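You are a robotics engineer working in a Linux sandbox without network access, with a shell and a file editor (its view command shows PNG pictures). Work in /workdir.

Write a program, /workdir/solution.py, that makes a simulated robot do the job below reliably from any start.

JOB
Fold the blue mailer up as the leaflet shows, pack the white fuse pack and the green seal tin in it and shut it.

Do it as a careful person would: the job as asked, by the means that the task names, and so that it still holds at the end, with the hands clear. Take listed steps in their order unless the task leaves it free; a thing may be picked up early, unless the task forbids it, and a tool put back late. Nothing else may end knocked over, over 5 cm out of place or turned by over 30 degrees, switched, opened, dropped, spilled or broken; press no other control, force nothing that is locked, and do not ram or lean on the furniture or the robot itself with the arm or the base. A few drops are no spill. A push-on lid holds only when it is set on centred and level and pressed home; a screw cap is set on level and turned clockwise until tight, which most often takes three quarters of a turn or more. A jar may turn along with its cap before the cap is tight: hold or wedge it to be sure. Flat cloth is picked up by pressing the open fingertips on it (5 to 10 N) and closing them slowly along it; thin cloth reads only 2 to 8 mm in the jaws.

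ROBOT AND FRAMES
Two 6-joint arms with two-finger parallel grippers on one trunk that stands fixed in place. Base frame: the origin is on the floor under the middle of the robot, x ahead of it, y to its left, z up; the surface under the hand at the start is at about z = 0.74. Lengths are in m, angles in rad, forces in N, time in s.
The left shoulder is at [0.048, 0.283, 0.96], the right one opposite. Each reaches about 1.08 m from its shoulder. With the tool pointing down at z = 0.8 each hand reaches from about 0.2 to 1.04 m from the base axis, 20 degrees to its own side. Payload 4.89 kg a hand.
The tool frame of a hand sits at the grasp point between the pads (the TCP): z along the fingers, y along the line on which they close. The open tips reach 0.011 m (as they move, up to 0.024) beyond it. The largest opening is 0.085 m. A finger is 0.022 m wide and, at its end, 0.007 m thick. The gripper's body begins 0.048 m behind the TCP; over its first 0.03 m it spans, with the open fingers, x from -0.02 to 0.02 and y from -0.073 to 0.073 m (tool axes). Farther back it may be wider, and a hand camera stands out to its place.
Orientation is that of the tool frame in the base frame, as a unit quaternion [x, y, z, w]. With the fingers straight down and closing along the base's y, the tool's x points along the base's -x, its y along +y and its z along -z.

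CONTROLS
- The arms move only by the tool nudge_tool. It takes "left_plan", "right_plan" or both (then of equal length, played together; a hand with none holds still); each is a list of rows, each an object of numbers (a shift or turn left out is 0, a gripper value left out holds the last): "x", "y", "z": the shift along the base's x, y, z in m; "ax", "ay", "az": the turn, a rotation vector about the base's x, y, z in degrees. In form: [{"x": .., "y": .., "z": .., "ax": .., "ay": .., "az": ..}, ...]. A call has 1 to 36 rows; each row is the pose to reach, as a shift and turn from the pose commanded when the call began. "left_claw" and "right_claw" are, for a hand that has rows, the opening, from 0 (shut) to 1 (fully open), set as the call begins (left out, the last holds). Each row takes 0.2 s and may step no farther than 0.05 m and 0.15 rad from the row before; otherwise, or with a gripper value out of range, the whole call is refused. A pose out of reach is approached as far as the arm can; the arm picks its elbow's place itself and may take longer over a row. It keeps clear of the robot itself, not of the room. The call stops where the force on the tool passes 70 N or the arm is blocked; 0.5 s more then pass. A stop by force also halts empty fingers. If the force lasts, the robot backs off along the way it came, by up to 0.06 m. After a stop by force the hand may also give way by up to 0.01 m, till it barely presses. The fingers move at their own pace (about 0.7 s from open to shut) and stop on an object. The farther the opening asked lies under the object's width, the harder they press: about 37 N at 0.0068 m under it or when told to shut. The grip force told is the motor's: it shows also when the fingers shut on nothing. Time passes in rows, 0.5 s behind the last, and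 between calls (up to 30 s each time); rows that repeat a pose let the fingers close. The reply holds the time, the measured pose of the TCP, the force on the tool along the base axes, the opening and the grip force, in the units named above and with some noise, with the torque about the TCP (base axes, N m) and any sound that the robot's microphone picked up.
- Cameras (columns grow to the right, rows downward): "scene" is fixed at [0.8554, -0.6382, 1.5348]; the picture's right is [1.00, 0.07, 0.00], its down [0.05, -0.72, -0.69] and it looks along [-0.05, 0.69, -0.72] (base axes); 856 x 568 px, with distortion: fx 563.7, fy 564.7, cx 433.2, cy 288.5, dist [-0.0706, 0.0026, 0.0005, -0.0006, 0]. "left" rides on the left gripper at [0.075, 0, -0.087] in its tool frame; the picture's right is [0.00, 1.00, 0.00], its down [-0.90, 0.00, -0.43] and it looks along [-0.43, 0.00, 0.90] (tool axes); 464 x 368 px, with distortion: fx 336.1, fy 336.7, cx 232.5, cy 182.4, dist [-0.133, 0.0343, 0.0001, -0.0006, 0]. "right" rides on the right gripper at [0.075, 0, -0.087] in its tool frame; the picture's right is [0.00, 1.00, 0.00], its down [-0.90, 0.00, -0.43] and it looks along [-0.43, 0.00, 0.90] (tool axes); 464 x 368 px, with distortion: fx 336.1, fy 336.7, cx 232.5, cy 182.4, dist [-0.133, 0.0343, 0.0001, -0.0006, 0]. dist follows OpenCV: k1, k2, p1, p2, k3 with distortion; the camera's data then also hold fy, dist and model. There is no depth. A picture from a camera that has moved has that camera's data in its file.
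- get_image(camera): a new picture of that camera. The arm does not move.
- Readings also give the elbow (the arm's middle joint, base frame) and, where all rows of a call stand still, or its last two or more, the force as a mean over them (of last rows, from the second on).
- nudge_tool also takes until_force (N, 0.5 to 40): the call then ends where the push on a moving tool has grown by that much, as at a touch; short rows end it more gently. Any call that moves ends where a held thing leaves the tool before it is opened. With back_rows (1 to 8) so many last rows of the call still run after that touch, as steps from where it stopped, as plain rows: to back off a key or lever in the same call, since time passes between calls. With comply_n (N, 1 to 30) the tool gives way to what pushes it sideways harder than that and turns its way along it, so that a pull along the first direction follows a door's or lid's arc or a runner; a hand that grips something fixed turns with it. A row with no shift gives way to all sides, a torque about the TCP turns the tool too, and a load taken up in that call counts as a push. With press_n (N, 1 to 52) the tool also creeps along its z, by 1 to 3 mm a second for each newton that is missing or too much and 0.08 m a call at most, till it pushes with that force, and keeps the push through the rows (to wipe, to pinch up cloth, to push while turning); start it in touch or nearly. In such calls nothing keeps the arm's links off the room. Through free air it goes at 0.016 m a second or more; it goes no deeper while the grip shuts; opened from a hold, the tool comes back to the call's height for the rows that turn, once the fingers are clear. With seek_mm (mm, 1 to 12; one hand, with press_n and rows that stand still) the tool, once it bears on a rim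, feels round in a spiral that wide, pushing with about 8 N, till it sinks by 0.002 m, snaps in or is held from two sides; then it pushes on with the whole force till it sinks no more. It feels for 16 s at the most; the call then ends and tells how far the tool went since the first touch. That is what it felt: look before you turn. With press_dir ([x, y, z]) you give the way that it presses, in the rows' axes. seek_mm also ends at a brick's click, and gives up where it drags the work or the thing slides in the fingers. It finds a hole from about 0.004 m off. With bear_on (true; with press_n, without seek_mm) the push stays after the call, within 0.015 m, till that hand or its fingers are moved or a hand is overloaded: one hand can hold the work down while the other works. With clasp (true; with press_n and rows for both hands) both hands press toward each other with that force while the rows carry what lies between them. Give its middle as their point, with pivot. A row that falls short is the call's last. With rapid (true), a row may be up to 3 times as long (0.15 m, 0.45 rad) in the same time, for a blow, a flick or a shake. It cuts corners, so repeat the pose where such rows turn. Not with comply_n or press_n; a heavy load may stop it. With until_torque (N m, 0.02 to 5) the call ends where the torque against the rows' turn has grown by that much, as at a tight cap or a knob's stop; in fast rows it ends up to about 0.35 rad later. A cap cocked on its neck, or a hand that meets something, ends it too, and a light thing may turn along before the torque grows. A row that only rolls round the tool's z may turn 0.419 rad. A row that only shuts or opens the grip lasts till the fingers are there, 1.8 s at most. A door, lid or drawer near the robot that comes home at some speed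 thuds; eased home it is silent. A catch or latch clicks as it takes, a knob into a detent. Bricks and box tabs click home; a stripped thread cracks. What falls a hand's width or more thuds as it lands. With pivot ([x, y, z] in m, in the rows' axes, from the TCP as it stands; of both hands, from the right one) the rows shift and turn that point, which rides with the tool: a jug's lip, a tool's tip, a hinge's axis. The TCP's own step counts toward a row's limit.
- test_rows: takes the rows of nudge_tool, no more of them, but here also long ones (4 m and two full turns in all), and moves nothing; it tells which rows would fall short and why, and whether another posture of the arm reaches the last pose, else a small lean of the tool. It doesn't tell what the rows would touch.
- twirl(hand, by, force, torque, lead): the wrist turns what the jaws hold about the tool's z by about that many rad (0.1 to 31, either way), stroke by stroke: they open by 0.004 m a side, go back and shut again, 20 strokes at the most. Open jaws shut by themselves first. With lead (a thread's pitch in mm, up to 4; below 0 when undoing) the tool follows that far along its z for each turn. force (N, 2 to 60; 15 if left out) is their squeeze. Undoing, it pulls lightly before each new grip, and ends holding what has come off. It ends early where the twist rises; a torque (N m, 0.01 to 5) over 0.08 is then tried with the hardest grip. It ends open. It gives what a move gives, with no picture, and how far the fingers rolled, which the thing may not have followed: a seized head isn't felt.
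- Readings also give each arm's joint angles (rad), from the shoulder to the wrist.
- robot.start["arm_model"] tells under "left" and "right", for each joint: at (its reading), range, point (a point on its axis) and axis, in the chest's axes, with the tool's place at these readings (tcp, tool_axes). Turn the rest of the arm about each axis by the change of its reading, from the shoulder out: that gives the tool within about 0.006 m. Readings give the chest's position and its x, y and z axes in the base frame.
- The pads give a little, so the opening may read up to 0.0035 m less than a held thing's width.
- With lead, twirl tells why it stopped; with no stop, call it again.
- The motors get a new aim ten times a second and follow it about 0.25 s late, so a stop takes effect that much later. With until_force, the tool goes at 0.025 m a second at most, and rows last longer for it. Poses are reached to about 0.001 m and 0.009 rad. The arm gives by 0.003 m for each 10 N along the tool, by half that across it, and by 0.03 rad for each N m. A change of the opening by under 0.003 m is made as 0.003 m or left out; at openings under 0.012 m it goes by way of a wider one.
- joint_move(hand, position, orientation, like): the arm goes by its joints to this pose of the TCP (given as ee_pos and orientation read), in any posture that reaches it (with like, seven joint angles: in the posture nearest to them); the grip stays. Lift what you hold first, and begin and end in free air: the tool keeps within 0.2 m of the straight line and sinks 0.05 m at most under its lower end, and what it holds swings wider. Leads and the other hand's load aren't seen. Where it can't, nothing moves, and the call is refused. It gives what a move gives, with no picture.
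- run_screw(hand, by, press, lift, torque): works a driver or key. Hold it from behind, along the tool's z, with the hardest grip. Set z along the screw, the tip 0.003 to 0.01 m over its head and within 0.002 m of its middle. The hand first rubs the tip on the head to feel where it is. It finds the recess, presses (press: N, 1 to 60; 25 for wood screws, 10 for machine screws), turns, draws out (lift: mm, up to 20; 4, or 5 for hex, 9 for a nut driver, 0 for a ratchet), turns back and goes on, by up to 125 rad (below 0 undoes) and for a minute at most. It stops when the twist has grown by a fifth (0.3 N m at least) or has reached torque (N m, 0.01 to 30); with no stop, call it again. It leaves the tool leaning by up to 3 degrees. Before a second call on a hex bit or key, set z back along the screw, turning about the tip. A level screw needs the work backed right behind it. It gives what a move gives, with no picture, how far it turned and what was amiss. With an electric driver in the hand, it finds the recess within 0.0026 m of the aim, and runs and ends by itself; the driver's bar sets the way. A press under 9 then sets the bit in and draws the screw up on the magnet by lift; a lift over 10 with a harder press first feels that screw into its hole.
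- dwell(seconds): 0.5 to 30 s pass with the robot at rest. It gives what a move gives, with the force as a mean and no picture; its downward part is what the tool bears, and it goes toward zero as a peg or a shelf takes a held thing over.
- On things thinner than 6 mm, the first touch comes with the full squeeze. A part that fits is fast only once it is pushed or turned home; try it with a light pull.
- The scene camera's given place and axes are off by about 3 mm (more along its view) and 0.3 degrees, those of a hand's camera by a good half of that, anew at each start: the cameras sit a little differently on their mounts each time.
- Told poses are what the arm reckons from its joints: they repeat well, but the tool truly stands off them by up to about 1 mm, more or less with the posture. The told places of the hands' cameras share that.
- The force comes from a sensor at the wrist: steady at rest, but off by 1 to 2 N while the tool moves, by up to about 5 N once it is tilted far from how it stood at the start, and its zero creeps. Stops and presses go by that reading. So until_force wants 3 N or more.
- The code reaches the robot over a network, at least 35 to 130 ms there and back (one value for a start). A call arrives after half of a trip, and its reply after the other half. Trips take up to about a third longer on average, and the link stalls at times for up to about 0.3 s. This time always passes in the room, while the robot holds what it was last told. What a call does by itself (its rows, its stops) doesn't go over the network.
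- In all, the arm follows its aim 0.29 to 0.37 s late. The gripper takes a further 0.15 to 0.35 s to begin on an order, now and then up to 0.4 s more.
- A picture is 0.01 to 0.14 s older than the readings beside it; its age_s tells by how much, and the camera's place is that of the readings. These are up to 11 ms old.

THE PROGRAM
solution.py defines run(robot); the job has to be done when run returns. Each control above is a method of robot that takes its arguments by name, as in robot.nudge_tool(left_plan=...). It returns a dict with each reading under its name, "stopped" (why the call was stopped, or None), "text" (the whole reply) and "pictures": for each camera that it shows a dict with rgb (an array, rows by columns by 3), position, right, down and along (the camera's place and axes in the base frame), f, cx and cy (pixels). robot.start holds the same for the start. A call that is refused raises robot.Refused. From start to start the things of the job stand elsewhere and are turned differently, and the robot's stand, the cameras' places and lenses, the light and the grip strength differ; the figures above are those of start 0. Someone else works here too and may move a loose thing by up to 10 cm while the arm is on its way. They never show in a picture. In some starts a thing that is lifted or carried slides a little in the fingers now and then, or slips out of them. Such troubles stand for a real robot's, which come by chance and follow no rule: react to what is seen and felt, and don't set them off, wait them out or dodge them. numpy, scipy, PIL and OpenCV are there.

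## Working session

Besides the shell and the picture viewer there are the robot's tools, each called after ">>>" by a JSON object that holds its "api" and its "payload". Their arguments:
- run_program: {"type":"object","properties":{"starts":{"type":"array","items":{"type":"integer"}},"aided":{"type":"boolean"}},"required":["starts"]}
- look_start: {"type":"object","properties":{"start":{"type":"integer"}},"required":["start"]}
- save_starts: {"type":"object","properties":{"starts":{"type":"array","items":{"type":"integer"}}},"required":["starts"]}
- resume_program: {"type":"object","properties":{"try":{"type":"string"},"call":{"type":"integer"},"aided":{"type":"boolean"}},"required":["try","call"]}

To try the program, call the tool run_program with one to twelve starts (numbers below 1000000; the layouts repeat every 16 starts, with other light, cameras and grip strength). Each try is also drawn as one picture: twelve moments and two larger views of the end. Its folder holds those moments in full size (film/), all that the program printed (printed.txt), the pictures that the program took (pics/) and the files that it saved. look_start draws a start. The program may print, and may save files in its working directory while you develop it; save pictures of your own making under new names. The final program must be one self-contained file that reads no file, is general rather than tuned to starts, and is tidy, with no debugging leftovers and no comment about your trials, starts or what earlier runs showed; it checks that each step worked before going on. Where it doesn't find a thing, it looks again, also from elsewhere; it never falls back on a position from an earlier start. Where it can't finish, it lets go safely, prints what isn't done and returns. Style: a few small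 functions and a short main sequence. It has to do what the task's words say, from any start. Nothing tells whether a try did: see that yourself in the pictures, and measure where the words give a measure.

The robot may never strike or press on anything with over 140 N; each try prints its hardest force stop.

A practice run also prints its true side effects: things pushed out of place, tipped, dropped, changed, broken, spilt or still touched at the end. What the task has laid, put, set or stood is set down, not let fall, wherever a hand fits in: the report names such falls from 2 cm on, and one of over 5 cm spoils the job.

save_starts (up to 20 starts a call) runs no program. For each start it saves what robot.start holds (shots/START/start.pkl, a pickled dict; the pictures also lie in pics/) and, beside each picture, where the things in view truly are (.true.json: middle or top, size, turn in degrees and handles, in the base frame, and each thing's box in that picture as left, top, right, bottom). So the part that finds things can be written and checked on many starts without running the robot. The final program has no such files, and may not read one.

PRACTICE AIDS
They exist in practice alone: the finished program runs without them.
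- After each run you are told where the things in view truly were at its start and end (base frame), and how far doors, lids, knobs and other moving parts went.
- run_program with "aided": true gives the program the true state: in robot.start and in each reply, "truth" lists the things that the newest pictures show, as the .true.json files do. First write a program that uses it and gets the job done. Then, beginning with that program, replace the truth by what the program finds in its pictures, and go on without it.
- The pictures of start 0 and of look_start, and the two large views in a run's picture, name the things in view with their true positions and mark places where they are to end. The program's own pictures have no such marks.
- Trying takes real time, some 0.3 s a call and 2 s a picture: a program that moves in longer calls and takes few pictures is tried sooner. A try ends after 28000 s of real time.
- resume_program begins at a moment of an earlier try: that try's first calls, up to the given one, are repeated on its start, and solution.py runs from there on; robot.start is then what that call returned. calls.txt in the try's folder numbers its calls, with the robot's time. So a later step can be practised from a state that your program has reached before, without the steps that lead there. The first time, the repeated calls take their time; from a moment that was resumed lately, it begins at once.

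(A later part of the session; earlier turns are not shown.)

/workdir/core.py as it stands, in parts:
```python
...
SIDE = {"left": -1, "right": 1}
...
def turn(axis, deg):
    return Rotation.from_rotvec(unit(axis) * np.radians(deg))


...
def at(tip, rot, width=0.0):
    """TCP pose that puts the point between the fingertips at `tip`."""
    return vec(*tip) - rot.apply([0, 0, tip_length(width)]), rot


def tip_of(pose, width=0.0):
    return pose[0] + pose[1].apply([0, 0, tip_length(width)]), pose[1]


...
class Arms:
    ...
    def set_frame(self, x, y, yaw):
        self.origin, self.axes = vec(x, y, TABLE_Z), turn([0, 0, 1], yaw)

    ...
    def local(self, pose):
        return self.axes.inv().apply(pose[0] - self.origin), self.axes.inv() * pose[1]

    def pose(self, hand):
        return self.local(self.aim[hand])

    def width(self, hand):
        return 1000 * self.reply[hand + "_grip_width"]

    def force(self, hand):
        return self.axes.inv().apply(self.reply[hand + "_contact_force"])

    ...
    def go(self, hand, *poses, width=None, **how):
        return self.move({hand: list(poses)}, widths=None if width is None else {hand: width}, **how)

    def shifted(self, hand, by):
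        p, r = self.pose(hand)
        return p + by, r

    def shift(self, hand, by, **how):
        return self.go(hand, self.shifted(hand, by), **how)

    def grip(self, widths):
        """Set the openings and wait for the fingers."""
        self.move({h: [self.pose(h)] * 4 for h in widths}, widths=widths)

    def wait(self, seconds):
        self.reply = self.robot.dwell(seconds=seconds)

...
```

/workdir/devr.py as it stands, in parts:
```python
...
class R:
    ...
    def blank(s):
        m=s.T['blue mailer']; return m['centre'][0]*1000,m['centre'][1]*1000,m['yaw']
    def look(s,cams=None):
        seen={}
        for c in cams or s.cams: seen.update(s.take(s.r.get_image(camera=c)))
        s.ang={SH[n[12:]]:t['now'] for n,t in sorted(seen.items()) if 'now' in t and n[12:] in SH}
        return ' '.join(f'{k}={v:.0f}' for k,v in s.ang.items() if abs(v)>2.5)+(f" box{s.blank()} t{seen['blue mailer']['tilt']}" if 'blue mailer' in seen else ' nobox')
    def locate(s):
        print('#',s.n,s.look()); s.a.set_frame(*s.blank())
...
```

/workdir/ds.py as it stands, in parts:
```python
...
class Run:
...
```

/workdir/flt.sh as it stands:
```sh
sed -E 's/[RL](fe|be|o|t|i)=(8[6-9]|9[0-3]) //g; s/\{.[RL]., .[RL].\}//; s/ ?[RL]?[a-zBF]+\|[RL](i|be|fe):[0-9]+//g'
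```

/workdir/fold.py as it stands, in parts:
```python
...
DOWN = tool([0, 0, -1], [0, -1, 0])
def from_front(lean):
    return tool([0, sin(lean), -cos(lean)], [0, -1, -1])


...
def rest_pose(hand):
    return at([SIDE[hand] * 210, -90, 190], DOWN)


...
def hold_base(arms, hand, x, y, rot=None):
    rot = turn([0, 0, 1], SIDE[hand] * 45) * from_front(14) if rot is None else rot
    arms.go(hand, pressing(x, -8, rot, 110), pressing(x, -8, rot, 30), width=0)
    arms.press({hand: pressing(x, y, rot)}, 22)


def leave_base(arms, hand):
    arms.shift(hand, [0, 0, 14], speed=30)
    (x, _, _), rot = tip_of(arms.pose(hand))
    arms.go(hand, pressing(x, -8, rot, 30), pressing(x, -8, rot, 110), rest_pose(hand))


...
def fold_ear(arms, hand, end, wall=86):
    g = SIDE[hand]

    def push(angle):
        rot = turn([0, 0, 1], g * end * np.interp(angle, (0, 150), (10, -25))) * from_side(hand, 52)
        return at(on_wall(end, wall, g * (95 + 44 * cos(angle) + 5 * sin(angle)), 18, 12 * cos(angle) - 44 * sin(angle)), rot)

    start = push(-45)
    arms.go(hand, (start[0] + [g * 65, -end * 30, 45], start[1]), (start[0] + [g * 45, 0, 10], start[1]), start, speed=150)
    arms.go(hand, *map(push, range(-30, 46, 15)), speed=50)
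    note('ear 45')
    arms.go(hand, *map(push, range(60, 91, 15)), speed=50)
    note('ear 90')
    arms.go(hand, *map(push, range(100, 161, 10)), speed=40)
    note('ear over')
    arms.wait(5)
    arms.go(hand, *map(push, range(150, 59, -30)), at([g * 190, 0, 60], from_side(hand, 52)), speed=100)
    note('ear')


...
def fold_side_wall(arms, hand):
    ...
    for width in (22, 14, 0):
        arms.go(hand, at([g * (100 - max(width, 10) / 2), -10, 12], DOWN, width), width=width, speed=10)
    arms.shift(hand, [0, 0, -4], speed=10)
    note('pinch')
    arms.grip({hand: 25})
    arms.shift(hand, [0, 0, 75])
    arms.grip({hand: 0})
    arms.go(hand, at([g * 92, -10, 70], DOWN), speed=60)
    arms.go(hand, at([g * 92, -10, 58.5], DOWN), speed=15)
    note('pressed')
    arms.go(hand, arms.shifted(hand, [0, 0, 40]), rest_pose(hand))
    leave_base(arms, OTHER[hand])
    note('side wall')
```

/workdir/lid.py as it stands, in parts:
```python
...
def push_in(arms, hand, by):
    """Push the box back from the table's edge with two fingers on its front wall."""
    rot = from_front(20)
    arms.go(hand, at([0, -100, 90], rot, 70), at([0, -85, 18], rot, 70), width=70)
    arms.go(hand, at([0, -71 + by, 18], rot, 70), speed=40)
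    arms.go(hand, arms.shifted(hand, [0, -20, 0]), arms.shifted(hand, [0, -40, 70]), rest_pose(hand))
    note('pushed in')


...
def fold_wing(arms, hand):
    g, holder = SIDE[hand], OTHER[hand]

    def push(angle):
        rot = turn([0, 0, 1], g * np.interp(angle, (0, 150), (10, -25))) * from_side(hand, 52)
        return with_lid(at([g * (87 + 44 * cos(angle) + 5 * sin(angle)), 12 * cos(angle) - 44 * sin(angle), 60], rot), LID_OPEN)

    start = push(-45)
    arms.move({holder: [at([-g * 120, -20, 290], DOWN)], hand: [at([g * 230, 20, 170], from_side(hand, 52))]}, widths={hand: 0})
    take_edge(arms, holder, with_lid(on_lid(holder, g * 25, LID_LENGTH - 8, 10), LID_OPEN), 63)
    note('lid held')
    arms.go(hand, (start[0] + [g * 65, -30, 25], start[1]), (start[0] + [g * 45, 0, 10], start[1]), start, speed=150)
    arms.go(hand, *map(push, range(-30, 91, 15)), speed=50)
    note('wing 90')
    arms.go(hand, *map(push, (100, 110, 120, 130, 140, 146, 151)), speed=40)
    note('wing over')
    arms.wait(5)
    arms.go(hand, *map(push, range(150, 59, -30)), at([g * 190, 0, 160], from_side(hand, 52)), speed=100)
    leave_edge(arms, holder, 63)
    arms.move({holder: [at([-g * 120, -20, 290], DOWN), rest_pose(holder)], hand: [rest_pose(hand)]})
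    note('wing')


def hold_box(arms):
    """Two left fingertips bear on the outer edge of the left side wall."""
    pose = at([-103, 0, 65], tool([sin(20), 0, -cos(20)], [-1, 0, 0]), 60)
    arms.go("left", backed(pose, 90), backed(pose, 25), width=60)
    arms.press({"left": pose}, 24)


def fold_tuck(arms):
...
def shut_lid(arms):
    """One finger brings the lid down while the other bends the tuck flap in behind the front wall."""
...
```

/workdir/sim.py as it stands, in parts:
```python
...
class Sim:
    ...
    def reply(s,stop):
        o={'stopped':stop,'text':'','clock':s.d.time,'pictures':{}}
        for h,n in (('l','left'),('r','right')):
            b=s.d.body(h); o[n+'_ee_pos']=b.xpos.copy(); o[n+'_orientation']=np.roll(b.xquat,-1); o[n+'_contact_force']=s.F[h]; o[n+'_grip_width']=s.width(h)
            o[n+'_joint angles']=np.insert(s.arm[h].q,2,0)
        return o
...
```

View /workdir/view/a.png

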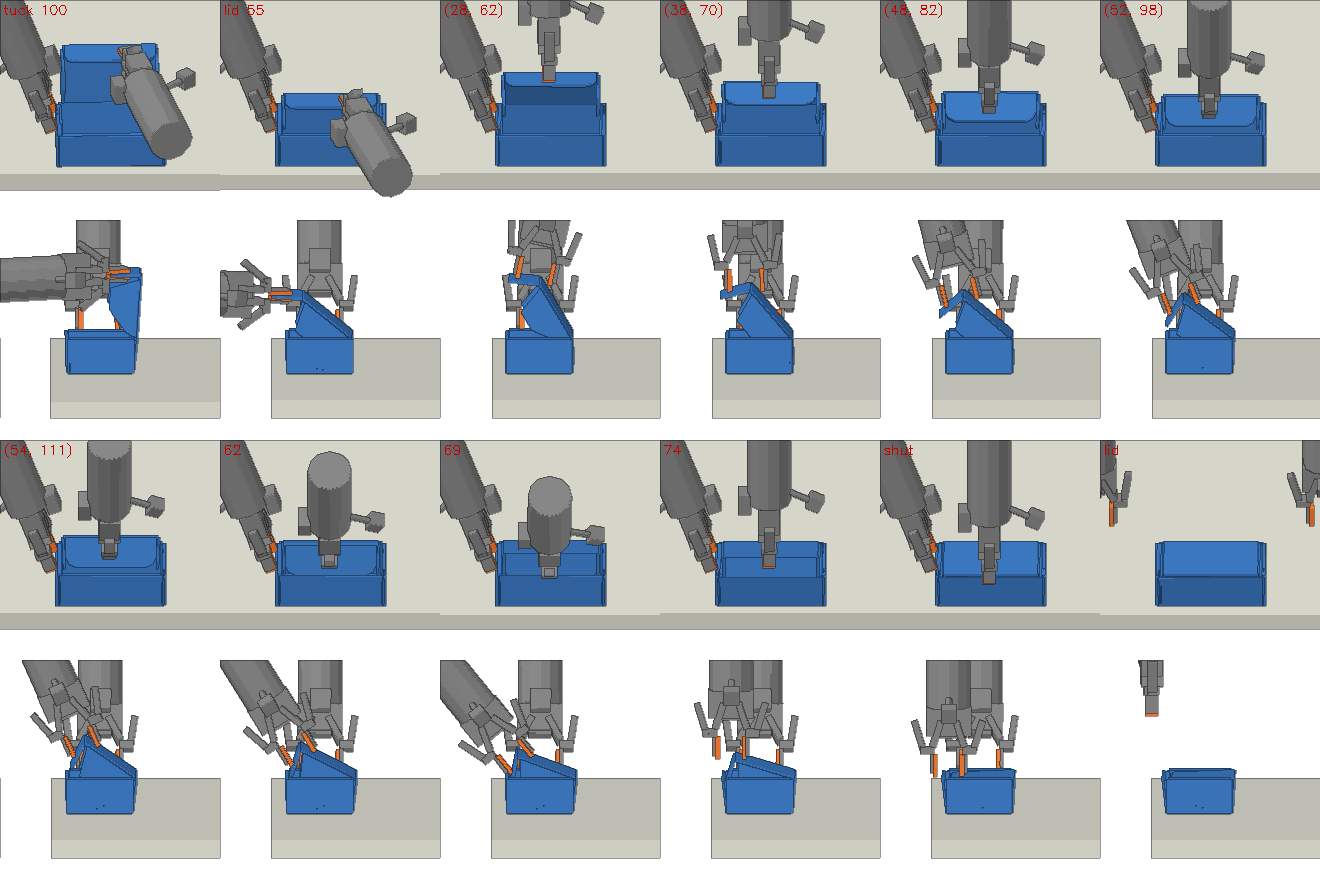

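```bash
cd /workdir && sed -i 's/at(\[-103, 0, 65\]/at([-101.5, 0, 65.5]/' lid.py && cat > pack.py <<'E'
from core import *
from fold import DOWN, from_front, rest_pose
import fold
note = lambda t: fold.note(t)


def pick(arms, hand, x, y, heading, size):
    """Lift the thing at (x, y) of the arms' frame, the jaws closing across `heading`."""
    rot = turn([0, 0, 1], heading - 90) * from_front(10)
    arms.go(hand, at([x, y, 110], rot, size), at([x, y, 40], rot, size), width=size + 26)
    arms.go(hand, at([x, y, 6.5], rot, size), speed=60)
    arms.grip({hand: 0})
    note(f'gripped {arms.width(hand):.1f}')
    arms.shift(hand, [0, 0, 105], speed=100)
    arms.wait(1)
    print(arms.force(hand))


def put(arms, hand, x, y, size):
    rot = from_front(10)
    arms.go(hand, at([x, y - 14, 110], rot, size), at([x, y - 3, 80], rot, size), at([x, y, 74], rot, size), speed=120)
    stop = arms.go(hand, at([x, y, 6], rot, size), speed=25, until_force=3)
    print(stop, tip_of(arms.pose(hand), size)[0])
    note('put')
    arms.grip({hand: size + 6})
    arms.shift(hand, [0, 0, 24], speed=60)


def slide_pack(arms):
    rot = from_front(10)
    arms.grip({"left": 0})
    arms.go("left", at([16, 2, 34], rot), at([16, 2, 9], rot), speed=60)
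    arms.go("left", at([-16, 2, 9], rot), speed=30)
    note('slid')
    arms.go("left", at([-6, 2, 12], rot), speed=60)


def leave_box(arms, hand):
    arms.go(hand, arms.shifted(hand, [0, -5, 45]), arms.shifted(hand, [0, -40, 110]), rest_pose(hand))
E
cat > t4.py <<'E'
from ds import *
from fold import *
from lid import *
from pack import *
r=Run('s2',views=((0,30),(90,5)),half=.2,n=220); a=r.a
push_in(a,'right',70); r.locate()
a.grip({'left':45}); put(a,'left',-28,2,45); slide_pack(a); leave_box(a,'left'); fold.note('left')
a.grip({'right':54}); put(a,'right',24,-2,54); leave_box(a,'right'); fold.note('left')
r=Run('s3'); a=r.a; hold_box(a); fold.note('held')
E
python3 t4.py | sh flt.sh; tail -2 runs/028*/calls.txt
cat > solution.py <<'E'
import sys; sys.path.insert(0,'/workdir')
from devr import *
from fold import *
from lid import *
from pack import *
def run(robot):
    r=R(robot,looks=('side wall','pushed in'),cams=('scene',)); a=r.a
    a.set_frame(604,0,-89)
    a.go('left',rest_pose('left')); leave_base(a,'right'); r.locate()
    hold_base(a,'left',-35,5); fold_side_wall(a,'right'); r.locate()
    push_in(a,'right',70); r.locate(); box=r.blank()
    for hand,name,size,x,y in (('left','white fuse pack',45,-28,2),('right','green seal tin',54,24,-2)):
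        t=r.T[name]; a.set_frame(0,0,0); pick(a,hand,t['centre'][0]*1000,t['centre'][1]*1000,(t['yaw']+90)%180-90 if hand=='left' else 0,size)
        a.set_frame(*r.blank()); put(a,hand,x,y,size)
        if hand=='left': slide_pack(a)
        leave_box(a,hand); r.locate(); print(r.T[name]['centre'],r.T[name]['yaw'])
    r.looks=('wing over','wing')
    fold_wing(a,'right'); r.locate(); fold_wing(a,'left'); r.locate()
E
python3 - <<'E'
s=open('/workdir/devr.py').read()
s=s.replace("for k,v in s.ang.items() if abs(v)>2.5)","for k,v in s.ang.items() if abs(v)>2.5 and not (s.quiet and k[0] in 'LR' and k[1]!='w' and abs(v-90)<3))").replace("s.n=0\n","s.n=0; s.quiet=True\n")
open('/workdir/devr.py','w').write(s)
E
```

```text
pushed in F=89 B=87 | box [-0. 70.] 0.5 t0  
       
the force on the tool changed by as much as was asked [-28.    2.   70.1]
put       F=89 B=87 | box [-0. -0.] 0.5 t0  
       
slid      F=89 B=87 | box [-0. -0.] 0.5 t0  
       
left      F=89 B=87 | box [-0. -0.] 0.5 t0  
       
the force on the tool changed by as much as was asked [24.  -2.  70.1]
put       F=89 B=87 | box [-0. -0.] 0.5 t0  
       
left      F=89 B=87 | box [-0. -0.] 0.5 t0  
       
held      F=89 B=86 Rw=93 Lw=93 | box [ 0. -0.] 0.6 t0  
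       l.pad+|Lt:12 l.pad-|Lt:11
155 277.2 s nudge_tool
156 277.2 s get_image
```

>>> {"api": "resume_program", "payload": {"try": "028_start13", "call": 155, "aided": true}}

```text
start 13: the program ran to its end; ended at 458 s after 95 calls; force stops 3, the hardest at 86 N; side effects: kit fuses was dropped, not set down; white fuse pack was let fall 5 cm into its place; picture: runs/029_start13/film.png
truly, at the start (base frame, m): blue mailer middle [0.75, -0.007, 0.741], turned -93.0 degrees; white fuse pack middle [0.749, 0.314, 0.749], turned 180.0 degrees; blue mailer inside top [0.754, -0.007, 0.743], turned -93.0 degrees; green seal tin middle [0.734, -0.315, 0.749], turned -176.0 degrees; blue mailer left inner wall middle [0.761, 0.192, 0.741], turned to 0.0 degrees (shut 90.0, open 0.0); blue mailer left wall top middle [0.759, 0.158, 0.741], turned to 0.0 degrees (shut 90.0, open 0.0); blue mailer left front ear middle [0.668, 0.119, 0.741], turned to -0.0 degrees (shut 90.0, open 0.0); blue mailer left outer wall middle [0.758, 0.123, 0.741], turned to -0.0 degrees (shut 90.0, open 0.0); blue mailer right front ear middle [0.655, -0.123, 0.741], turned to -0.0 degrees (shut 90.0, open 0.0); blue mailer right inner wall middle [0.74, -0.206, 0.741], turned to 0.0 degrees (shut 90.0, open 0.0); blue mailer left back ear middle [0.846, 0.109, 0.741], turned to 0.0 degrees (shut 90.0, open 0.0); blue mailer right wall top middle [0.741, -0.171, 0.741], turned to 0.0 degrees (shut 90.0, open 0.0); blue mailer right outer wall middle [0.743, -0.137, 0.741], turned to -0.0 degrees (shut 90.0, open 0.0); blue mailer front wall middle [0.66, -0.002, 0.741], turned to 0.0 degrees (shut 90.0, open 0.0); blue mailer left lid wing middle [0.936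, 0.094, 0.741], turned to 0.0 degrees (shut 90.0, open 0.0); blue mailer right back ear middle [0.833, -0.133, 0.741], turned to 0.0 degrees (shut 90.0, open 0.0)
truly, at the end (base frame, m): blue mailer middle [0.601, 0.095, 0.741], turned -114.0 degrees; blue mailer inside top [0.605, 0.094, 0.743], turned -114.0 degrees; green seal tin middle [0.661, -0.115, 0.749], turned 179.0 degrees; blue mailer right lid wing middle [0.592, -0.021, 0.859], turned to 5.8 degrees (shut 90.0, open 0.0); blue mailer right wall top middle [0.562, 0.009, 0.804], turned to 93.9 degrees (shut 90.0, open 0.0); blue mailer tuck flap middle [0.617, 0.088, 0.941], turned to 0.1 degrees (shut 90.0, open 0.0); blue mailer right outer wall middle [0.561, 0.006, 0.773], turned to 89.6 degrees (shut 90.0, open 0.0); blue mailer right inner wall middle [0.564, 0.012, 0.773], turned to 85.4 degrees (shut 90.0, open 0.0); blue mailer lid middle [0.639, 0.078, 0.86], turned to 16.2 degrees (shut 90.0, open 0.0); blue mailer left lid wing middle [0.684, 0.179, 0.86], turned to 0.4 degrees (shut 90.0, open 0.0); blue mailer front wall middle [0.547, 0.12, 0.773], turned to 89.5 degrees (shut 90.0, open 0.0); blue mailer left wall top middle [0.64, 0.182, 0.804], turned to 93.8 degrees (shut 90.0, open 0.0); blue mailer left front ear middle [0.61, 0.196, 0.772], turned to 89.5 degrees (shut 90.0, open 0.0); blue mailer left outer wall middle [0.641, 0.185, 0.773], turned to 89.6 degrees (shut 90.0, open 0.0); blue mailer left inner wall middle [0.638, 0.179, 0.773], turned to 85.5 degrees (shut 90.0, open 0.0); blue mailer back wall middle [0.655, 0.071, 0.773], turned to 90.5 degrees (shut 90.0, open 0.0)
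truly, parts that move: blue mailer left inner wall turns from 90 (shut) to 0 (open) degrees: 0 at the start, 0 to 101.3 on the way, 85.5 at the end; blue mailer left wall top turns from 90 (shut) to 0 (open) degrees: 0 at the start, 0 to 94.9 on the way, 93.8 at the end; blue mailer left front ear turns from 90 (shut) to 0 (open) degrees: -0 at the start, -0 to 90.5 on the way, 89.5 at the end; blue mailer left outer wall turns from 90 (shut) to 0 (open) degrees: -0 at the start, -0 to 90.2 on the way, 89.6 at the end; blue mailer right front ear turns from 90 (shut) to 0 (open) degrees: -0 at the start, -0 to 91.6 on the way, 89.5 at the end; blue mailer right inner wall turns from 90 (shut) to 0 (open) degrees: 0 at the start, 0 to 108.9 on the way, 85.4 at the end; blue mailer left back ear turns from 90 (shut) to 0 (open) degrees: 0 at the start, 0 to 90.5 on the way, 89.5 at the end; blue mailer right wall top turns from 90 (shut) to 0 (open) degrees: 0 at the start, 0 to 99.5 on the way, 93.9 at the end
1 -2 20] r[ 2  2 -1] 
14 r30 l[-1 -2 20] r[3 2 0] 
15 r60 l[-1 -2 21] r[1 1 2] 
16 r90 l[-1 -2 21] r[1 1 2] 
17 r115 l[ 0 -2 20] r[0 1 3] 
18 r135 l[-1 -2 21] r[-2  1  1] 
19 r147 l[-1 -1 20] r[-1  0  2] 
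20 r158 l[-1 -1 21] r[-3  1  2] 
24 pinch l[ 0  0 20] r[ 1 -4 16] 
   SOUND 28 {'heard': 'click, click'}
29 pressed l[ 0  1 19] r[ 4 -7 32] 
32 side wall l[ 0 -1  0] r[0 1 0] Li=86 Lt=94 Rw=5 box(604.0, -1.0, -89.0) t0
# 33 Li=86 Lt=94 Rw=5 box(604.0, -1.0, -89.0) t0
37 pushed in l[0 0 0] r[0 1 0] F=89 Li=86 Lt=94 Rw=5 box(672.0, 0.0, -89.0) t0
# 38 F=89 Li=86 Lt=94 Rw=5 box(672.0, 0.0, -89.0) t0
42 gripped 44.8 l[0 0 0] r[1 0 0] 
[ 0.  -0.2 -0.7]
stopped in row 2 (left hand): the force on the tool changed by as much as was asked; the commanded pose now lies on the row's line, as far along as the tool got [-27.5   2.8  72.7]
46 put l[0 0 0] r[0 0 0] 
   STOP stopped in row 9 (left hand): the force on the tool passed its limit at 86 N (the readings are from after the stop); the commanded pose is now the measured one
   STOP stopped in row 9 (left hand): the force on the tool passed its limit at 78 N (the readings are from after the stop); the commanded pose is now the measured one
51 slid l[-1 -2  6] r[0 0 0] 
   STOP stopped in row 5 (left hand): the force on the tool passed its limit at 86 N (the readings are from after the stop); the commanded pose is now the measured one
# 53 F=89 Lt=95 Rw=5 box(664.0, -91.0, -95.0) t0
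[0.671, 0.034, 0.762] -180.0
57 gripped 53.6 l[0 0 0] r[1 0 0] 
[ 0.1  0.2 -0.8]
stopped in row 14 (right hand): the force on the tool changed by as much as was asked; the commanded pose now lies on the row's line, as far along as the tool got [24.  -1.4  6.1]
61 put l[1 0 0] r[-1  0  1] 
# 64 B=90 F=89 Li=86 Lt=94 lid=16 Rw=6 Rt=95 box(643.0, 130.0, -94.0) t16
[0.661, -0.115, 0.749] 179.0
69 lid held l[0 0 0] r[0 1 0] 
71 wing 90 l[1 1 0] r[1 1 0] 
72 wing over l[0 1 0] r[1 1 0] B=90 F=90 Li=86 Lt=94 lid=17 Rw=6 Rt=95 box(625.0, 149.0, -109.0) t6
78 wing l[1 1 0] r[ 0  0 -1] B=90 F=90 Li=86 Lt=94 lid=17 Rw=6 Rt=95 box(625.0, 149.0, -109.0) t6
# 79 B=90 F=90 Li=86 Lt=94 lid=17 Rw=6 Rt=95 box(625.0, 149.0, -109.0) t6
84 lid held l[0 2 1] r[1 1 0] 
86 wing 90 l[0 3 0] r[0 0 0] 
87 wing over l[0 2 1] r[0 0 0] B=90 F=90 Li=86 Lt=94 lid=16 Rw=6 Rt=94 box(601.0, 95.0, -114.0) t0
93 wing l[0 1 0] r[0 0 0] B=90 F=90 Li=86 Lt=94 lid=16 Rw=6 Rt=94 box(601.0, 95.0, -114.0) t0
# 94 B=90 F=90 Li=86 Lt=94 lid=16 Rw=6 Rt=94 box(601.0, 95.0, -114.0) t0
```

```bash
cd /workdir && ls runs/029*/film runs/029*/pics; sed -n 186,210p runs/029*/calls.txt; python3 -c "
import cv2
im=cv2.imread('runs/029_start13/film.png'); print(im.shape); cv2.imwrite('view/a.png',cv2.resize(im,None,fx=.6,fy=.6,interpolation=cv2.INTER_AREA))"
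```

```text
runs/029_start13/film:
00_266s.png
01_283s.png
02_314s.png
03_331s.png
04_331s.png
05_339s.png
06_367s.png
07_390s.png
08_424s.png
09_424s.png
10_458s.png
11_458s.png

runs/029_start13/pics:
197_scene.json
197_scene.png
229_scene.json
229_scene.png
230_scene.json
230_scene.png
234_scene.json
234_scene.png
235_scene.json
235_scene.png
251_scene.json
251_scene.png
263_scene.json
263_scene.png
271_scene.json
271_scene.png
277_scene.json
277_scene.png
278_scene.json
278_scene.png
286_scene.json
286_scene.png
292_scene.json
292_scene.png
293_scene.json
293_scene.png
186 328.5 s nudge_tool
187 331.2 s nudge_tool
188 331.2 s get_image
189 331.3 s get_image
190 333.6 s nudge_tool
191 336.4 s nudge_tool
192 339.1 s nudge_tool
193 339.2 s get_image
194 339.3 s get_image
195 341.8 s nudge_tool
196 343.1 s nudge_tool
197 345.1 s nudge_tool
198 347.0 s nudge_tool
199 348.6 s dwell
200 352.4 s nudge_tool
201 353.5 s nudge_tool
202 355.4 s nudge_tool
203 356.6 s nudge_tool
204 358.7 s nudge_tool
205 361.0 s nudge_tool
206 363.2 s nudge_tool
207 364.8 s nudge_tool
208 367.4 s nudge_tool
209 367.5 s get_image
210 370.0 s nudge_tool
(1000, 1280, 3)
```

View /workdir/view/a.png

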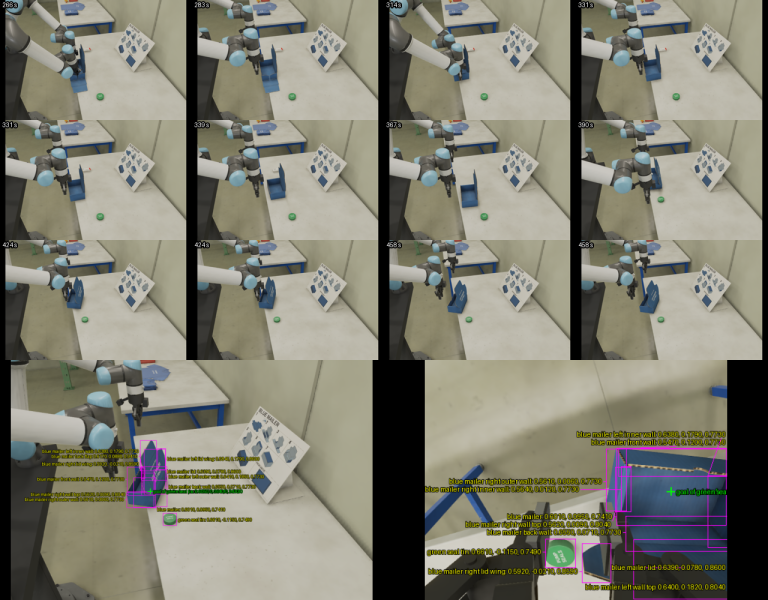

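```bash
cd /workdir && cat > solution.py <<'E'
import sys; sys.path.insert(0,'/workdir')
from devr import *
from fold import *
from lid import *
from pack import *
def run(robot):
    r=R(robot,looks=(),cams=('left',)); a=r.a
    a.set_frame(672,0,-89)
    print(r.look(('left','scene')),r.T['white fuse pack']['centre'],r.T['white fuse pack']['yaw'],r.T['white fuse pack']['tilt'])
    for z in (72,70,68,66):
        a.go('left',at([-28,2,z],from_front(10),45),speed=10); a.wait(.5); print(z,a.force('left'),a.reply['left_moment'])
    print(r.look(('left',)),r.T['white fuse pack']['centre'])
E
```

```text
(no output)
```

>>> {"api": "resume_program", "payload": {"try": "029_start13", "call": 200, "aided": true}}

```text
start 13: the program ran to its end; ended at 361 s after 11 calls; force stops 0; side effects: kit fuses is still touched; picture: runs/030_start13/film.png
truly, at the start (base frame, m): blue mailer middle [0.75, -0.007, 0.741], turned -93.0 degrees; white fuse pack middle [0.749, 0.314, 0.749], turned 180.0 degrees; blue mailer inside top [0.754, -0.007, 0.743], turned -93.0 degrees; green seal tin middle [0.734, -0.315, 0.749], turned -176.0 degrees; blue mailer left inner wall middle [0.761, 0.192, 0.741], turned to 0.0 degrees (shut 90.0, open 0.0); blue mailer left wall top middle [0.759, 0.158, 0.741], turned to 0.0 degrees (shut 90.0, open 0.0); blue mailer left front ear middle [0.668, 0.119, 0.741], turned to -0.0 degrees (shut 90.0, open 0.0); blue mailer left outer wall middle [0.758, 0.123, 0.741], turned to -0.0 degrees (shut 90.0, open 0.0); blue mailer right front ear middle [0.655, -0.123, 0.741], turned to -0.0 degrees (shut 90.0, open 0.0); blue mailer right inner wall middle [0.74, -0.206, 0.741], turned to 0.0 degrees (shut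 90.0, open 0.0); blue mailer left back ear middle [0.846, 0.109, 0.741], turned to 0.0 degrees (shut 90.0, open 0.0); blue mailer right wall top middle [0.741, -0.171, 0.741], turned to 0.0 degrees (shut 90.0, open 0.0); blue mailer right outer wall middle [0.743, -0.137, 0.741], turned to -0.0 degrees (shut 90.0, open 0.0); blue mailer front wall middle [0.66, -0.002, 0.741], turned to 0.0 degrees (shut 90.0, open 0.0); blue mailer left lid wing middle [0.936, 0.094, 0.741], turned to 0.0 degrees (shut 90.0, open 0.0); blue mailer right back ear middle [0.833, -0.133, 0.741], turned to 0.0 degrees (shut 90.0, open 0.0)
truly, at the end (base frame, m): blue mailer middle [0.655, -0.083, 0.741], turned -97.0 degrees; white fuse pack middle [0.673, 0.027, 0.815], turned -179.0 degrees; blue mailer inside top [0.659, -0.084, 0.743], turned -97.0 degrees; green seal tin middle [0.734, -0.315, 0.749], turned -176.0 degrees; blue mailer left wall top middle [0.666, 0.011, 0.804], turned to 93.5 degrees (shut 90.0, open 0.0); blue mailer left outer wall middle [0.666, 0.014, 0.773], turned to 89.9 degrees (shut 90.0, open 0.0); blue mailer left lid wing middle [0.726, 0.019, 0.863], turned to 1.1 degrees (shut 90.0, open 0.0); blue mailer left inner wall middle [0.665, 0.007, 0.773], turned to 85.8 degrees (shut 90.0, open 0.0); blue mailer left back ear middle [0.699, 0.007, 0.772], turned to 89.6 degrees (shut 90.0, open 0.0); blue mailer left front ear middle [0.633, 0.015, 0.772], turned to 89.6 degrees (shut 90.0, open 0.0); blue mailer lid middle [0.714, -0.09, 0.862], turned to 0.5 degrees (shut 90.0, open 0.0); blue mailer back wall middle [0.714, -0.09, 0.773], turned to 89.5 degrees (shut 90.0, open 0.0); blue mailer front wall middle [0.596, -0.076, 0.773], turned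 to 89.4 degrees (shut 90.0, open 0.0); blue mailer tuck flap middle [0.714, -0.09, 0.947], turned to -0.0 degrees (shut 90.0, open 0.0); blue mailer right wall top middle [0.644, -0.178, 0.804], turned to 92.8 degrees (shut 90.0, open 0.0); blue mailer right lid wing middle [0.699, -0.199, 0.863], turned to 5.4 degrees (shut 90.0, open 0.0)
truly, parts that move: blue mailer left inner wall turns from 90 (shut) to 0 (open) degrees: 0 at the start, 0 to 85.8 on the way, 85.8 at the end; blue mailer left wall top turns from 90 (shut) to 0 (open) degrees: 0 at the start, 0 to 93.6 on the way, 93.5 at the end; blue mailer left front ear turns from 90 (shut) to 0 (open) degrees: -0 at the start, -0 to 89.6 on the way, 89.6 at the end; blue mailer left outer wall turns from 90 (shut) to 0 (open) degrees: -0 at the start, -0 to 89.9 on the way, 89.9 at the end; blue mailer right front ear turns from 90 (shut) to 0 (open) degrees: -0 at the start, -0 to 91.6 on the way, 89.5 at the end; blue mailer right inner wall turns from 90 (shut) to 0 (open) degrees: 0 at the start, 0 to 108.9 on the way, 86.5 at the end; blue mailer left back ear turns from 90 (shut) to 0 (open) degrees: 0 at the start, 0 to 89.6 on the way, 89.6 at the end; blue mailer right wall top turns from 90 (shut) to 0 (open) degrees: 0 at the start, 0 to 99.5 on the way, 92.8 at the end
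B=90 F=89 Li=86 Lt=94 Rw=5 box(655.0, -83.0, -97.0) t0 [0.673, 0.027, 0.816] -180.0 0
72 [0.3 0.2 0.9] [0.09, -0.03, 0.02]
70 [-0.1 -0.4  4.1] [0.03, 0.02, 0.03]
68 [-0.2 -1.   7.9] [0.0, 0.06, 0.02]
66 [-0.3 -1.4 12.4] [-0.05, 0.21, 0.02]
B=90 F=89 Li=86 Lt=94 Rw=5 box(655.0, -83.0, -97.0) t0 [0.673, 0.027, 0.815]
```

```bash
cd /workdir && sed -i 's/-10, 58.5\]/-10, 62]/' fold.py && python3 - <<'E'
s=open('pack.py').read()
s=s.replace('''    arms.shift(hand, [0, 0, 105], speed=100)
    arms.wait(1)
    print(arms.force(hand))
''','''    arms.shift(hand, [0, 0, 25], speed=60)
''')
s=s.replace('''    arms.go(hand, at([x, y - 14, 110], rot, size), at([x, y - 3, 80], rot, size), at([x, y, 74], rot, size), speed=120)
''','''    g = SIDE[hand]
    tip, held = tip_of(arms.pose(hand), size)
    aside = g * max(g * tip[0], 255)
    arms.go(hand, at([aside, tip[1], tip[2]], held, size), at([g * 255, min(tip[1], 60), 32], rot, size), at([g * 200, -12, 32], rot, size), at([g * 165, -12, 84], rot, size), speed=120)
    arms.go(hand, at([x, -12, 84], rot, size), at([x, y, 78], rot, size), speed=120)
''')
open('pack.py','w').write(s)
E
cat > solution.py <<'E'
import sys; sys.path.insert(0,'/workdir')
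from devr import *
from fold import *
from lid import *
from pack import *
def run(robot):
    r=R(robot,looks=(),cams=('scene',)); a=r.a
    r.locate(); box=r.blank()
    for hand,name,size,x,y in (('left','white fuse pack',45,-28,2),('right','green seal tin',54,24,-2)):
        t=r.T[name]; a.set_frame(0,0,0); pick(a,hand,t['centre'][0]*1000,t['centre'][1]*1000,(t['yaw']+90)%180-90 if hand=='left' else 0,size)
        a.set_frame(*r.blank()); put(a,hand,x,y,size)
        if hand=='left': slide_pack(a)
        r.look((hand,)); print(a.local((1000*np.array(r.T[name]['centre']),DOWN))[0],r.T[name]['yaw'])
        leave_box(a,hand); r.locate()
    r.looks=('wing over','wing')
    fold_wing(a,'right'); r.locate(); fold_wing(a,'left'); r.locate()
    r.looks=True
    hold_box(a); r.note('held'); fold_tuck(a); shut_lid(a); a.wait(20); r.locate()
E
```

```text
(no output)
```

>>> {"api": "resume_program", "payload": {"try": "029_start13", "call": 192, "aided": true}}

```text
start 13: the program ran to its end; ended at 555 s after 107 calls; force stops 0; side effects: none; picture: runs/031_start13/film.png
truly, at the start (base frame, m): blue mailer middle [0.75, -0.007, 0.741], turned -93.0 degrees; white fuse pack middle [0.749, 0.314, 0.749], turned 180.0 degrees; blue mailer inside top [0.754, -0.007, 0.743], turned -93.0 degrees; green seal tin middle [0.734, -0.315, 0.749], turned -176.0 degrees; blue mailer left inner wall middle [0.761, 0.192, 0.741], turned to 0.0 degrees (shut 90.0, open 0.0); blue mailer left wall top middle [0.759, 0.158, 0.741], turned to 0.0 degrees (shut 90.0, open 0.0); blue mailer left front ear middle [0.668, 0.119, 0.741], turned to -0.0 degrees (shut 90.0, open 0.0); blue mailer left outer wall middle [0.758, 0.123, 0.741], turned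 to -0.0 degrees (shut 90.0, open 0.0); blue mailer right front ear middle [0.655, -0.123, 0.741], turned to -0.0 degrees (shut 90.0, open 0.0); blue mailer right inner wall middle [0.74, -0.206, 0.741], turned to 0.0 degrees (shut 90.0, open 0.0); blue mailer left back ear middle [0.846, 0.109, 0.741], turned to 0.0 degrees (shut 90.0, open 0.0); blue mailer right wall top middle [0.741, -0.171, 0.741], turned to 0.0 degrees (shut 90.0, open 0.0); blue mailer right outer wall middle [0.743, -0.137, 0.741], turned to -0.0 degrees (shut 90.0, open 0.0); blue mailer front wall middle [0.66, -0.002, 0.741], turned to 0.0 degrees (shut 90.0, open 0.0); blue mailer left lid wing middle [0.936, 0.094, 0.741], turned to 0.0 degrees (shut 90.0, open 0.0); blue mailer right back ear middle [0.833, -0.133, 0.741], turned to 0.0 degrees (shut 90.0, open 0.0)
truly, at the end (base frame, m): blue mailer middle [0.677, 0.0, 0.741], turned -89.0 degrees; white fuse pack middle [0.677, 0.052, 0.752], turned -178.0 degrees; blue mailer inside top [0.681, 0.0, 0.743], turned -89.0 degrees; blue mailer left wall top middle [0.676, 0.095, 0.804], turned to 93.5 degrees (shut 90.0, open 0.0); blue mailer right wall top middle [0.679, -0.095, 0.804], turned to 92.1 degrees (shut 90.0, open 0.0); blue mailer right outer wall middle [0.679, -0.098, 0.773], turned to 89.6 degrees (shut 90.0, open 0.0); blue mailer right lid wing middle [0.68, -0.087, 0.779], turned to 89.0 degrees (shut 90.0, open 0.0); blue mailer left inner wall middle [0.676, 0.092, 0.773], turned to 85.9 degrees (shut 90.0, open 0.0); blue mailer right inner wall middle [0.679, -0.091, 0.773], turned to 87.2 degrees (shut 90.0, open 0.0); blue mailer lid middle [0.678, 0.0, 0.802], turned to 91.3 degrees (shut 90.0, open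 0.0); blue mailer front wall middle [0.618, -0.001, 0.773], turned to 89.4 degrees (shut 90.0, open 0.0); blue mailer tuck flap middle [0.621, -0.001, 0.772], turned to 88.3 degrees (shut 90.0, open 0.0); blue mailer back wall middle [0.736, 0.001, 0.773], turned to 91.0 degrees (shut 90.0, open 0.0)
truly, parts that move: blue mailer left inner wall turns from 90 (shut) to 0 (open) degrees: 0 at the start, 0 to 85.9 on the way, 85.9 at the end; blue mailer left wall top turns from 90 (shut) to 0 (open) degrees: 0 at the start, 0 to 93.6 on the way, 93.5 at the end; blue mailer left front ear turns from 90 (shut) to 0 (open) degrees: -0 at the start, -0 to 89.5 on the way, 89.5 at the end; blue mailer left outer wall turns from 90 (shut) to 0 (open) degrees: -0 at the start, -0 to 89.6 on the way, 89.6 at the end; blue mailer right front ear turns from 90 (shut) to 0 (open) degrees: -0 at the start, -0 to 91.6 on the way, 89.5 at the end; blue mailer right inner wall turns from 90 (shut) to 0 (open) degrees: 0 at the start, 0 to 108.9 on the way, 87.2 at the end; blue mailer left back ear turns from 90 (shut) to 0 (open) degrees: 0 at the start, 0 to 89.5 on the way, 89.5 at the end; blue mailer right wall top turns from 90 (shut) to 0 (open) degrees: 0 at the start, 0 to 99.5 on the way, 92.1 at the end
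 the tool changed by as much as was asked; the commanded pose now lies on the row's line, as far along as the tool got [23.4 -2.  10. ]
24 put l[1 1 0] r[0 1 0] 
[24.  -1.4 12. ] -175.0
# 28 B=89 F=89 Li=86 Lt=94 Ri=86 Rw=5 box(673.0, 0.0, -89.0) t0
33 lid held l[1 0 0] r[0 1 0] 
35 wing 90 l[-1  0  0] r[2 2 0] 
36 wing over l[-1  2  0] r[2 0 0] B=89 F=89 Li=86 Ri=86 Rw=149 box(673.0, 1.0, -89.0) t0
42 wing l[1 1 0] r[0 0 0] B=89 F=89 Li=86 Lt=94 Ri=86 Rw=87 box(674.0, 0.0, -89.0) t0
# 43 B=89 F=89 Li=86 Lt=94 Ri=86 Rw=87 box(674.0, 0.0, -89.0) t0
48 lid held l[1 2 1] r[1 0 0] 
50 wing 90 l[-1  3  1] r[ 2 -1  0] 
51 wing over l[-1  2  2] r[2 1 0] B=89 F=90 Li=86 Lw=150 Lt=94 Ri=87 Rw=87 box(674.0, -1.0, -89.0) t0
57 wing l[0 0 0] r[1 1 0] B=90 F=90 Li=86 Lw=87 Lt=93 Ri=87 Rw=87 box(674.0, 0.0, -89.0) t0
# 58 B=90 F=90 Li=86 Lw=87 Lt=93 Ri=87 Rw=87 box(674.0, 0.0, -89.0) t0
64 held l[ 0 -1 22] r[ 0  1 -1] B=90 F=90 Li=86 Lw=87 Lt=93 Ri=87 Rw=87 box(674.0, 0.0, -89.0) t0
69 tuck taken l[ 0 -1 22] r[0 1 0] B=90 F=90 Li=86 Lw=87 Lt=93 Ri=87 Rw=87 box(675.0, 0.0, -89.0) t0
71 tuck 100 l[ 0 -1 22] r[1 0 2] B=88 F=90 Li=86 Lw=87 lid=-4 Ri=87 Rw=87 tuck=98 box(676.0, 0.0, -89.0) t0
74 lid 55 l[ 0 -1 22] r[ 5 -1  5] B=91 F=90 Li=86 lid=50 Ri=87 Rw=88 tuck=37 box(676.0, 1.0, -89.0) t0
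78 tuck l[ 0  0 21] r[-1  1  0] B=90 F=90 Li=86 Lt=94 lid=24 Ri=87 Rw=87 tuck=53 box(676.0, 1.0, -89.0) t0
81 (28, 62) l[-1 -1 21] r[1 0 1] B=90 F=90 Li=86 Lt=94 lid=28 Ri=87 Rw=87 tuck=61 box(676.0, 1.0, -89.0) t0
83 (38, 70) l[-1  0 21] r[-1  0  1] B=91 F=90 Li=86 lid=37 Ri=87 Rw=87 tuck=68 box(676.0, 1.0, -89.0) t0
85 (48, 82) l[-1  0 21] r[ 0 -1  2] B=91 F=90 Li=86 lid=46 Ri=87 Rw=88 tuck=81 box(676.0, 1.0, -89.0) t0
87 (52, 98) l[-1  0 21] r[ 1 -3  3] B=90 F=90 Li=86 lid=52 Ri=87 Rw=88 tuck=95 box(676.0, 1.0, -89.0) t0
   (resumed)
90 (54, 111) l[ 0 -1 24] r[ 1 -3  2] B=90 F=90 Li=86 lid=53 Ri=87 Rw=88 tuck=106 box(677.0, 0.0, -89.0) t0
92 62 l[-1 -1 24] r[ 1 -2  2] B=90 F=90 Li=86 lid=61 Ri=87 Rw=88 tuck=106 box(677.0, 0.0, -89.0) t0
94 69 l[ 0 -1 24] r[ 2 -3  2] B=90 F=90 Li=86 lid=68 Ri=87 Rw=88 tuck=106 box(677.0, 0.0, -89.0) t0
96 74 l[ 0 -1 24] r[1 1 2] B=91 F=89 Li=86 lid=72 Rw=89 tuck=102 box(677.0, 0.0, -89.0) t0
98 shut l[-1 -1 24] r[ 0 -1  3] B=91 F=89 Li=86 Lt=93 lid=91 Rw=89 box(677.0, 0.0, -89.0) t0
   (resumed)
104 lid l[ 1  0 -1] r[0 1 0] B=91 F=89 Li=86 Lt=94 lid=91 Rw=89 box(677.0, 0.0, -89.0) t0
# 106 B=91 F=89 Li=86 Lt=94 lid=91 Rw=89 box(677.0, 0.0, -89.0) t0
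```

```bash
cd /workdir
head -12 runs/031*/printed.txt | cut -c1-250; python3 -c "
import cv2
im=cv2.imread('runs/031_start13/film.png'); cv2.imwrite('view/a.png',cv2.resize(im,None,fx=.7,fy=.7,interpolation=cv2.INTER_AREA))"
```

```text
# 0 F=89 Li=86 Lt=94 Rw=5 box(672.0, 0.0, -89.0) t0
4 gripped 45.1 l[0 0 0] r[1 0 0] 
stopped in row 15 (left hand): the force on the tool changed by as much as was asked; the commanded pose now lies on the row's line, as far along as the tool got [-28.3   2.2  10.2]
8 put l[0 0 0] r[ 0  0 -1] 
13 slid l[1 1 0] r[ 0  0 -1] 
[-51.    0.9  12. ] -178.0
# 16 Li=86 Lt=94 Ri=86 Rw=5 box(673.0, 0.0, -89.0) t0
20 gripped 53.6 l[ 1 -1  0] r[0 0 0] 
stopped in row 15 (right hand): the force on the tool changed by as much as was asked; the commanded pose now lies on the row's line, as far along as the tool got [23.4 -2.  10. ]
24 put l[1 1 0] r[0 1 0] 
[24.  -1.4 12. ] -175.0
# 28 B=89 F=89 Li=86 Lt=94 Ri=86 Rw=5 box(673.0, 0.0, -89.0) t0
```

View /workdir/view/a.png

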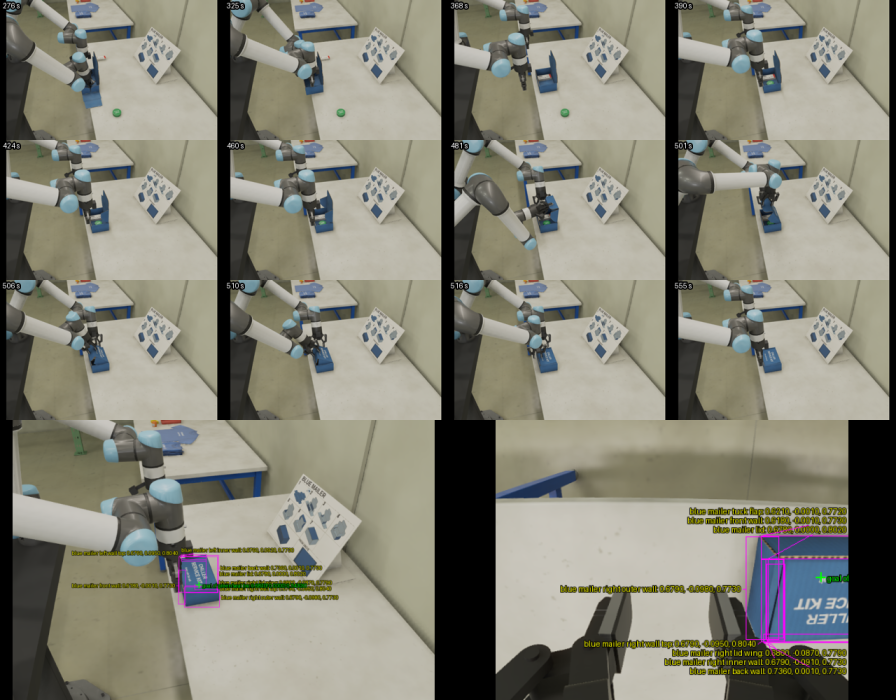

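```bash
cd /workdir && python3 -c "
import cv2,numpy as np
ims=[cv2.resize(cv2.imread(f'shots/{i}/pics/000_scene.png'),(380,252),interpolation=cv2.INTER_AREA) for i in range(16)]
for i,m in enumerate(ims): cv2.putText(m,str(i),(4,16),0,.6,(0,0,255),2)
cv2.imwrite('view/a.png',np.vstack([np.hstack(ims[i:i+4]) for i in range(0,16,4)]))"; ls shots/0 shots/0/pics; cat shots/0/pics/000_scene.true.json | head -c 1500
```

```text
shots/0:
pics
start.pkl

shots/0/pics:
000_left.json
000_left.png
000_left.true.json
000_right.json
000_right.png
000_right.true.json
000_scene.json
000_scene.png
000_scene.true.json
{"time_s": 0.0, "things": [{"name": "blue mailer", "centre": [0.848, 0.099, 0.741], "size": [0.196, 0.118, 0.003], "yaw": 125.0, "tilt": 0, "foot_top_z": [0.74, 0.743], "box": [405, 257, 513, 346]}, {"name": "white fuse pack", "centre": [0.86, 0.373, 0.749], "size": [0.1, 0.045, 0.019], "yaw": 157.0, "tilt": 0, "foot_top_z": [0.74, 0.759], "box": [444, 192, 492, 222]}, {"name": "blue mailer inside", "top": [0.844, 0.097, 0.743], "size": [0.152, 0.091], "yaw": 125.0}, {"name": "green seal tin", "centre": [0.828, -0.282, 0.749], "size": [0.054, 0.054, 0.018], "yaw": -148.0, "tilt": 0, "foot_top_z": [0.74, 0.758], "box": [414, 466, 451, 505]}, {"name": "blue mailer left lid wing", "centre": [0.762, -0.094, 0.741], "handles": [[0.765, -0.12, 0.741]], "moves": "turns", "axis": [-0.82, -0.57, 0.0], "pivot": [0.751, -0.074, 0.741], "now": 0.0, "shut_open": [90.0, 0.0], "box": [369, 356, 425, 401]}, {"name": "blue mailer tuck flap", "centre": [0.63, -0.051, 0.741], "handles": [[0.613, -0.063, 0.741]], "moves": "turns", "axis": [-0.57, 0.82, 0.0], "pivot": [0.653, -0.035, 0.741], "now": -0.0, "shut_open": [90.0, 0.0], "box": [309, 318, 363, 392]}, {"name": "blue mailer right back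 ear", "centre": [0.706, 0.148, 0.741], "handles": [[0.697, 0.167, 0.741]], "moves": "turns", "axis": [0.82, 0.57, 0.0], "pivot": [0.719, 0.125, 0.741], "now": 0.0, "shut_open": [90.0, 0.0], "box": [373, 263, 405, 290]}, {"name": "blue mailer right inner wall", "centre": [0.735, 0.263, 0.741], "handles": [[0.7
```

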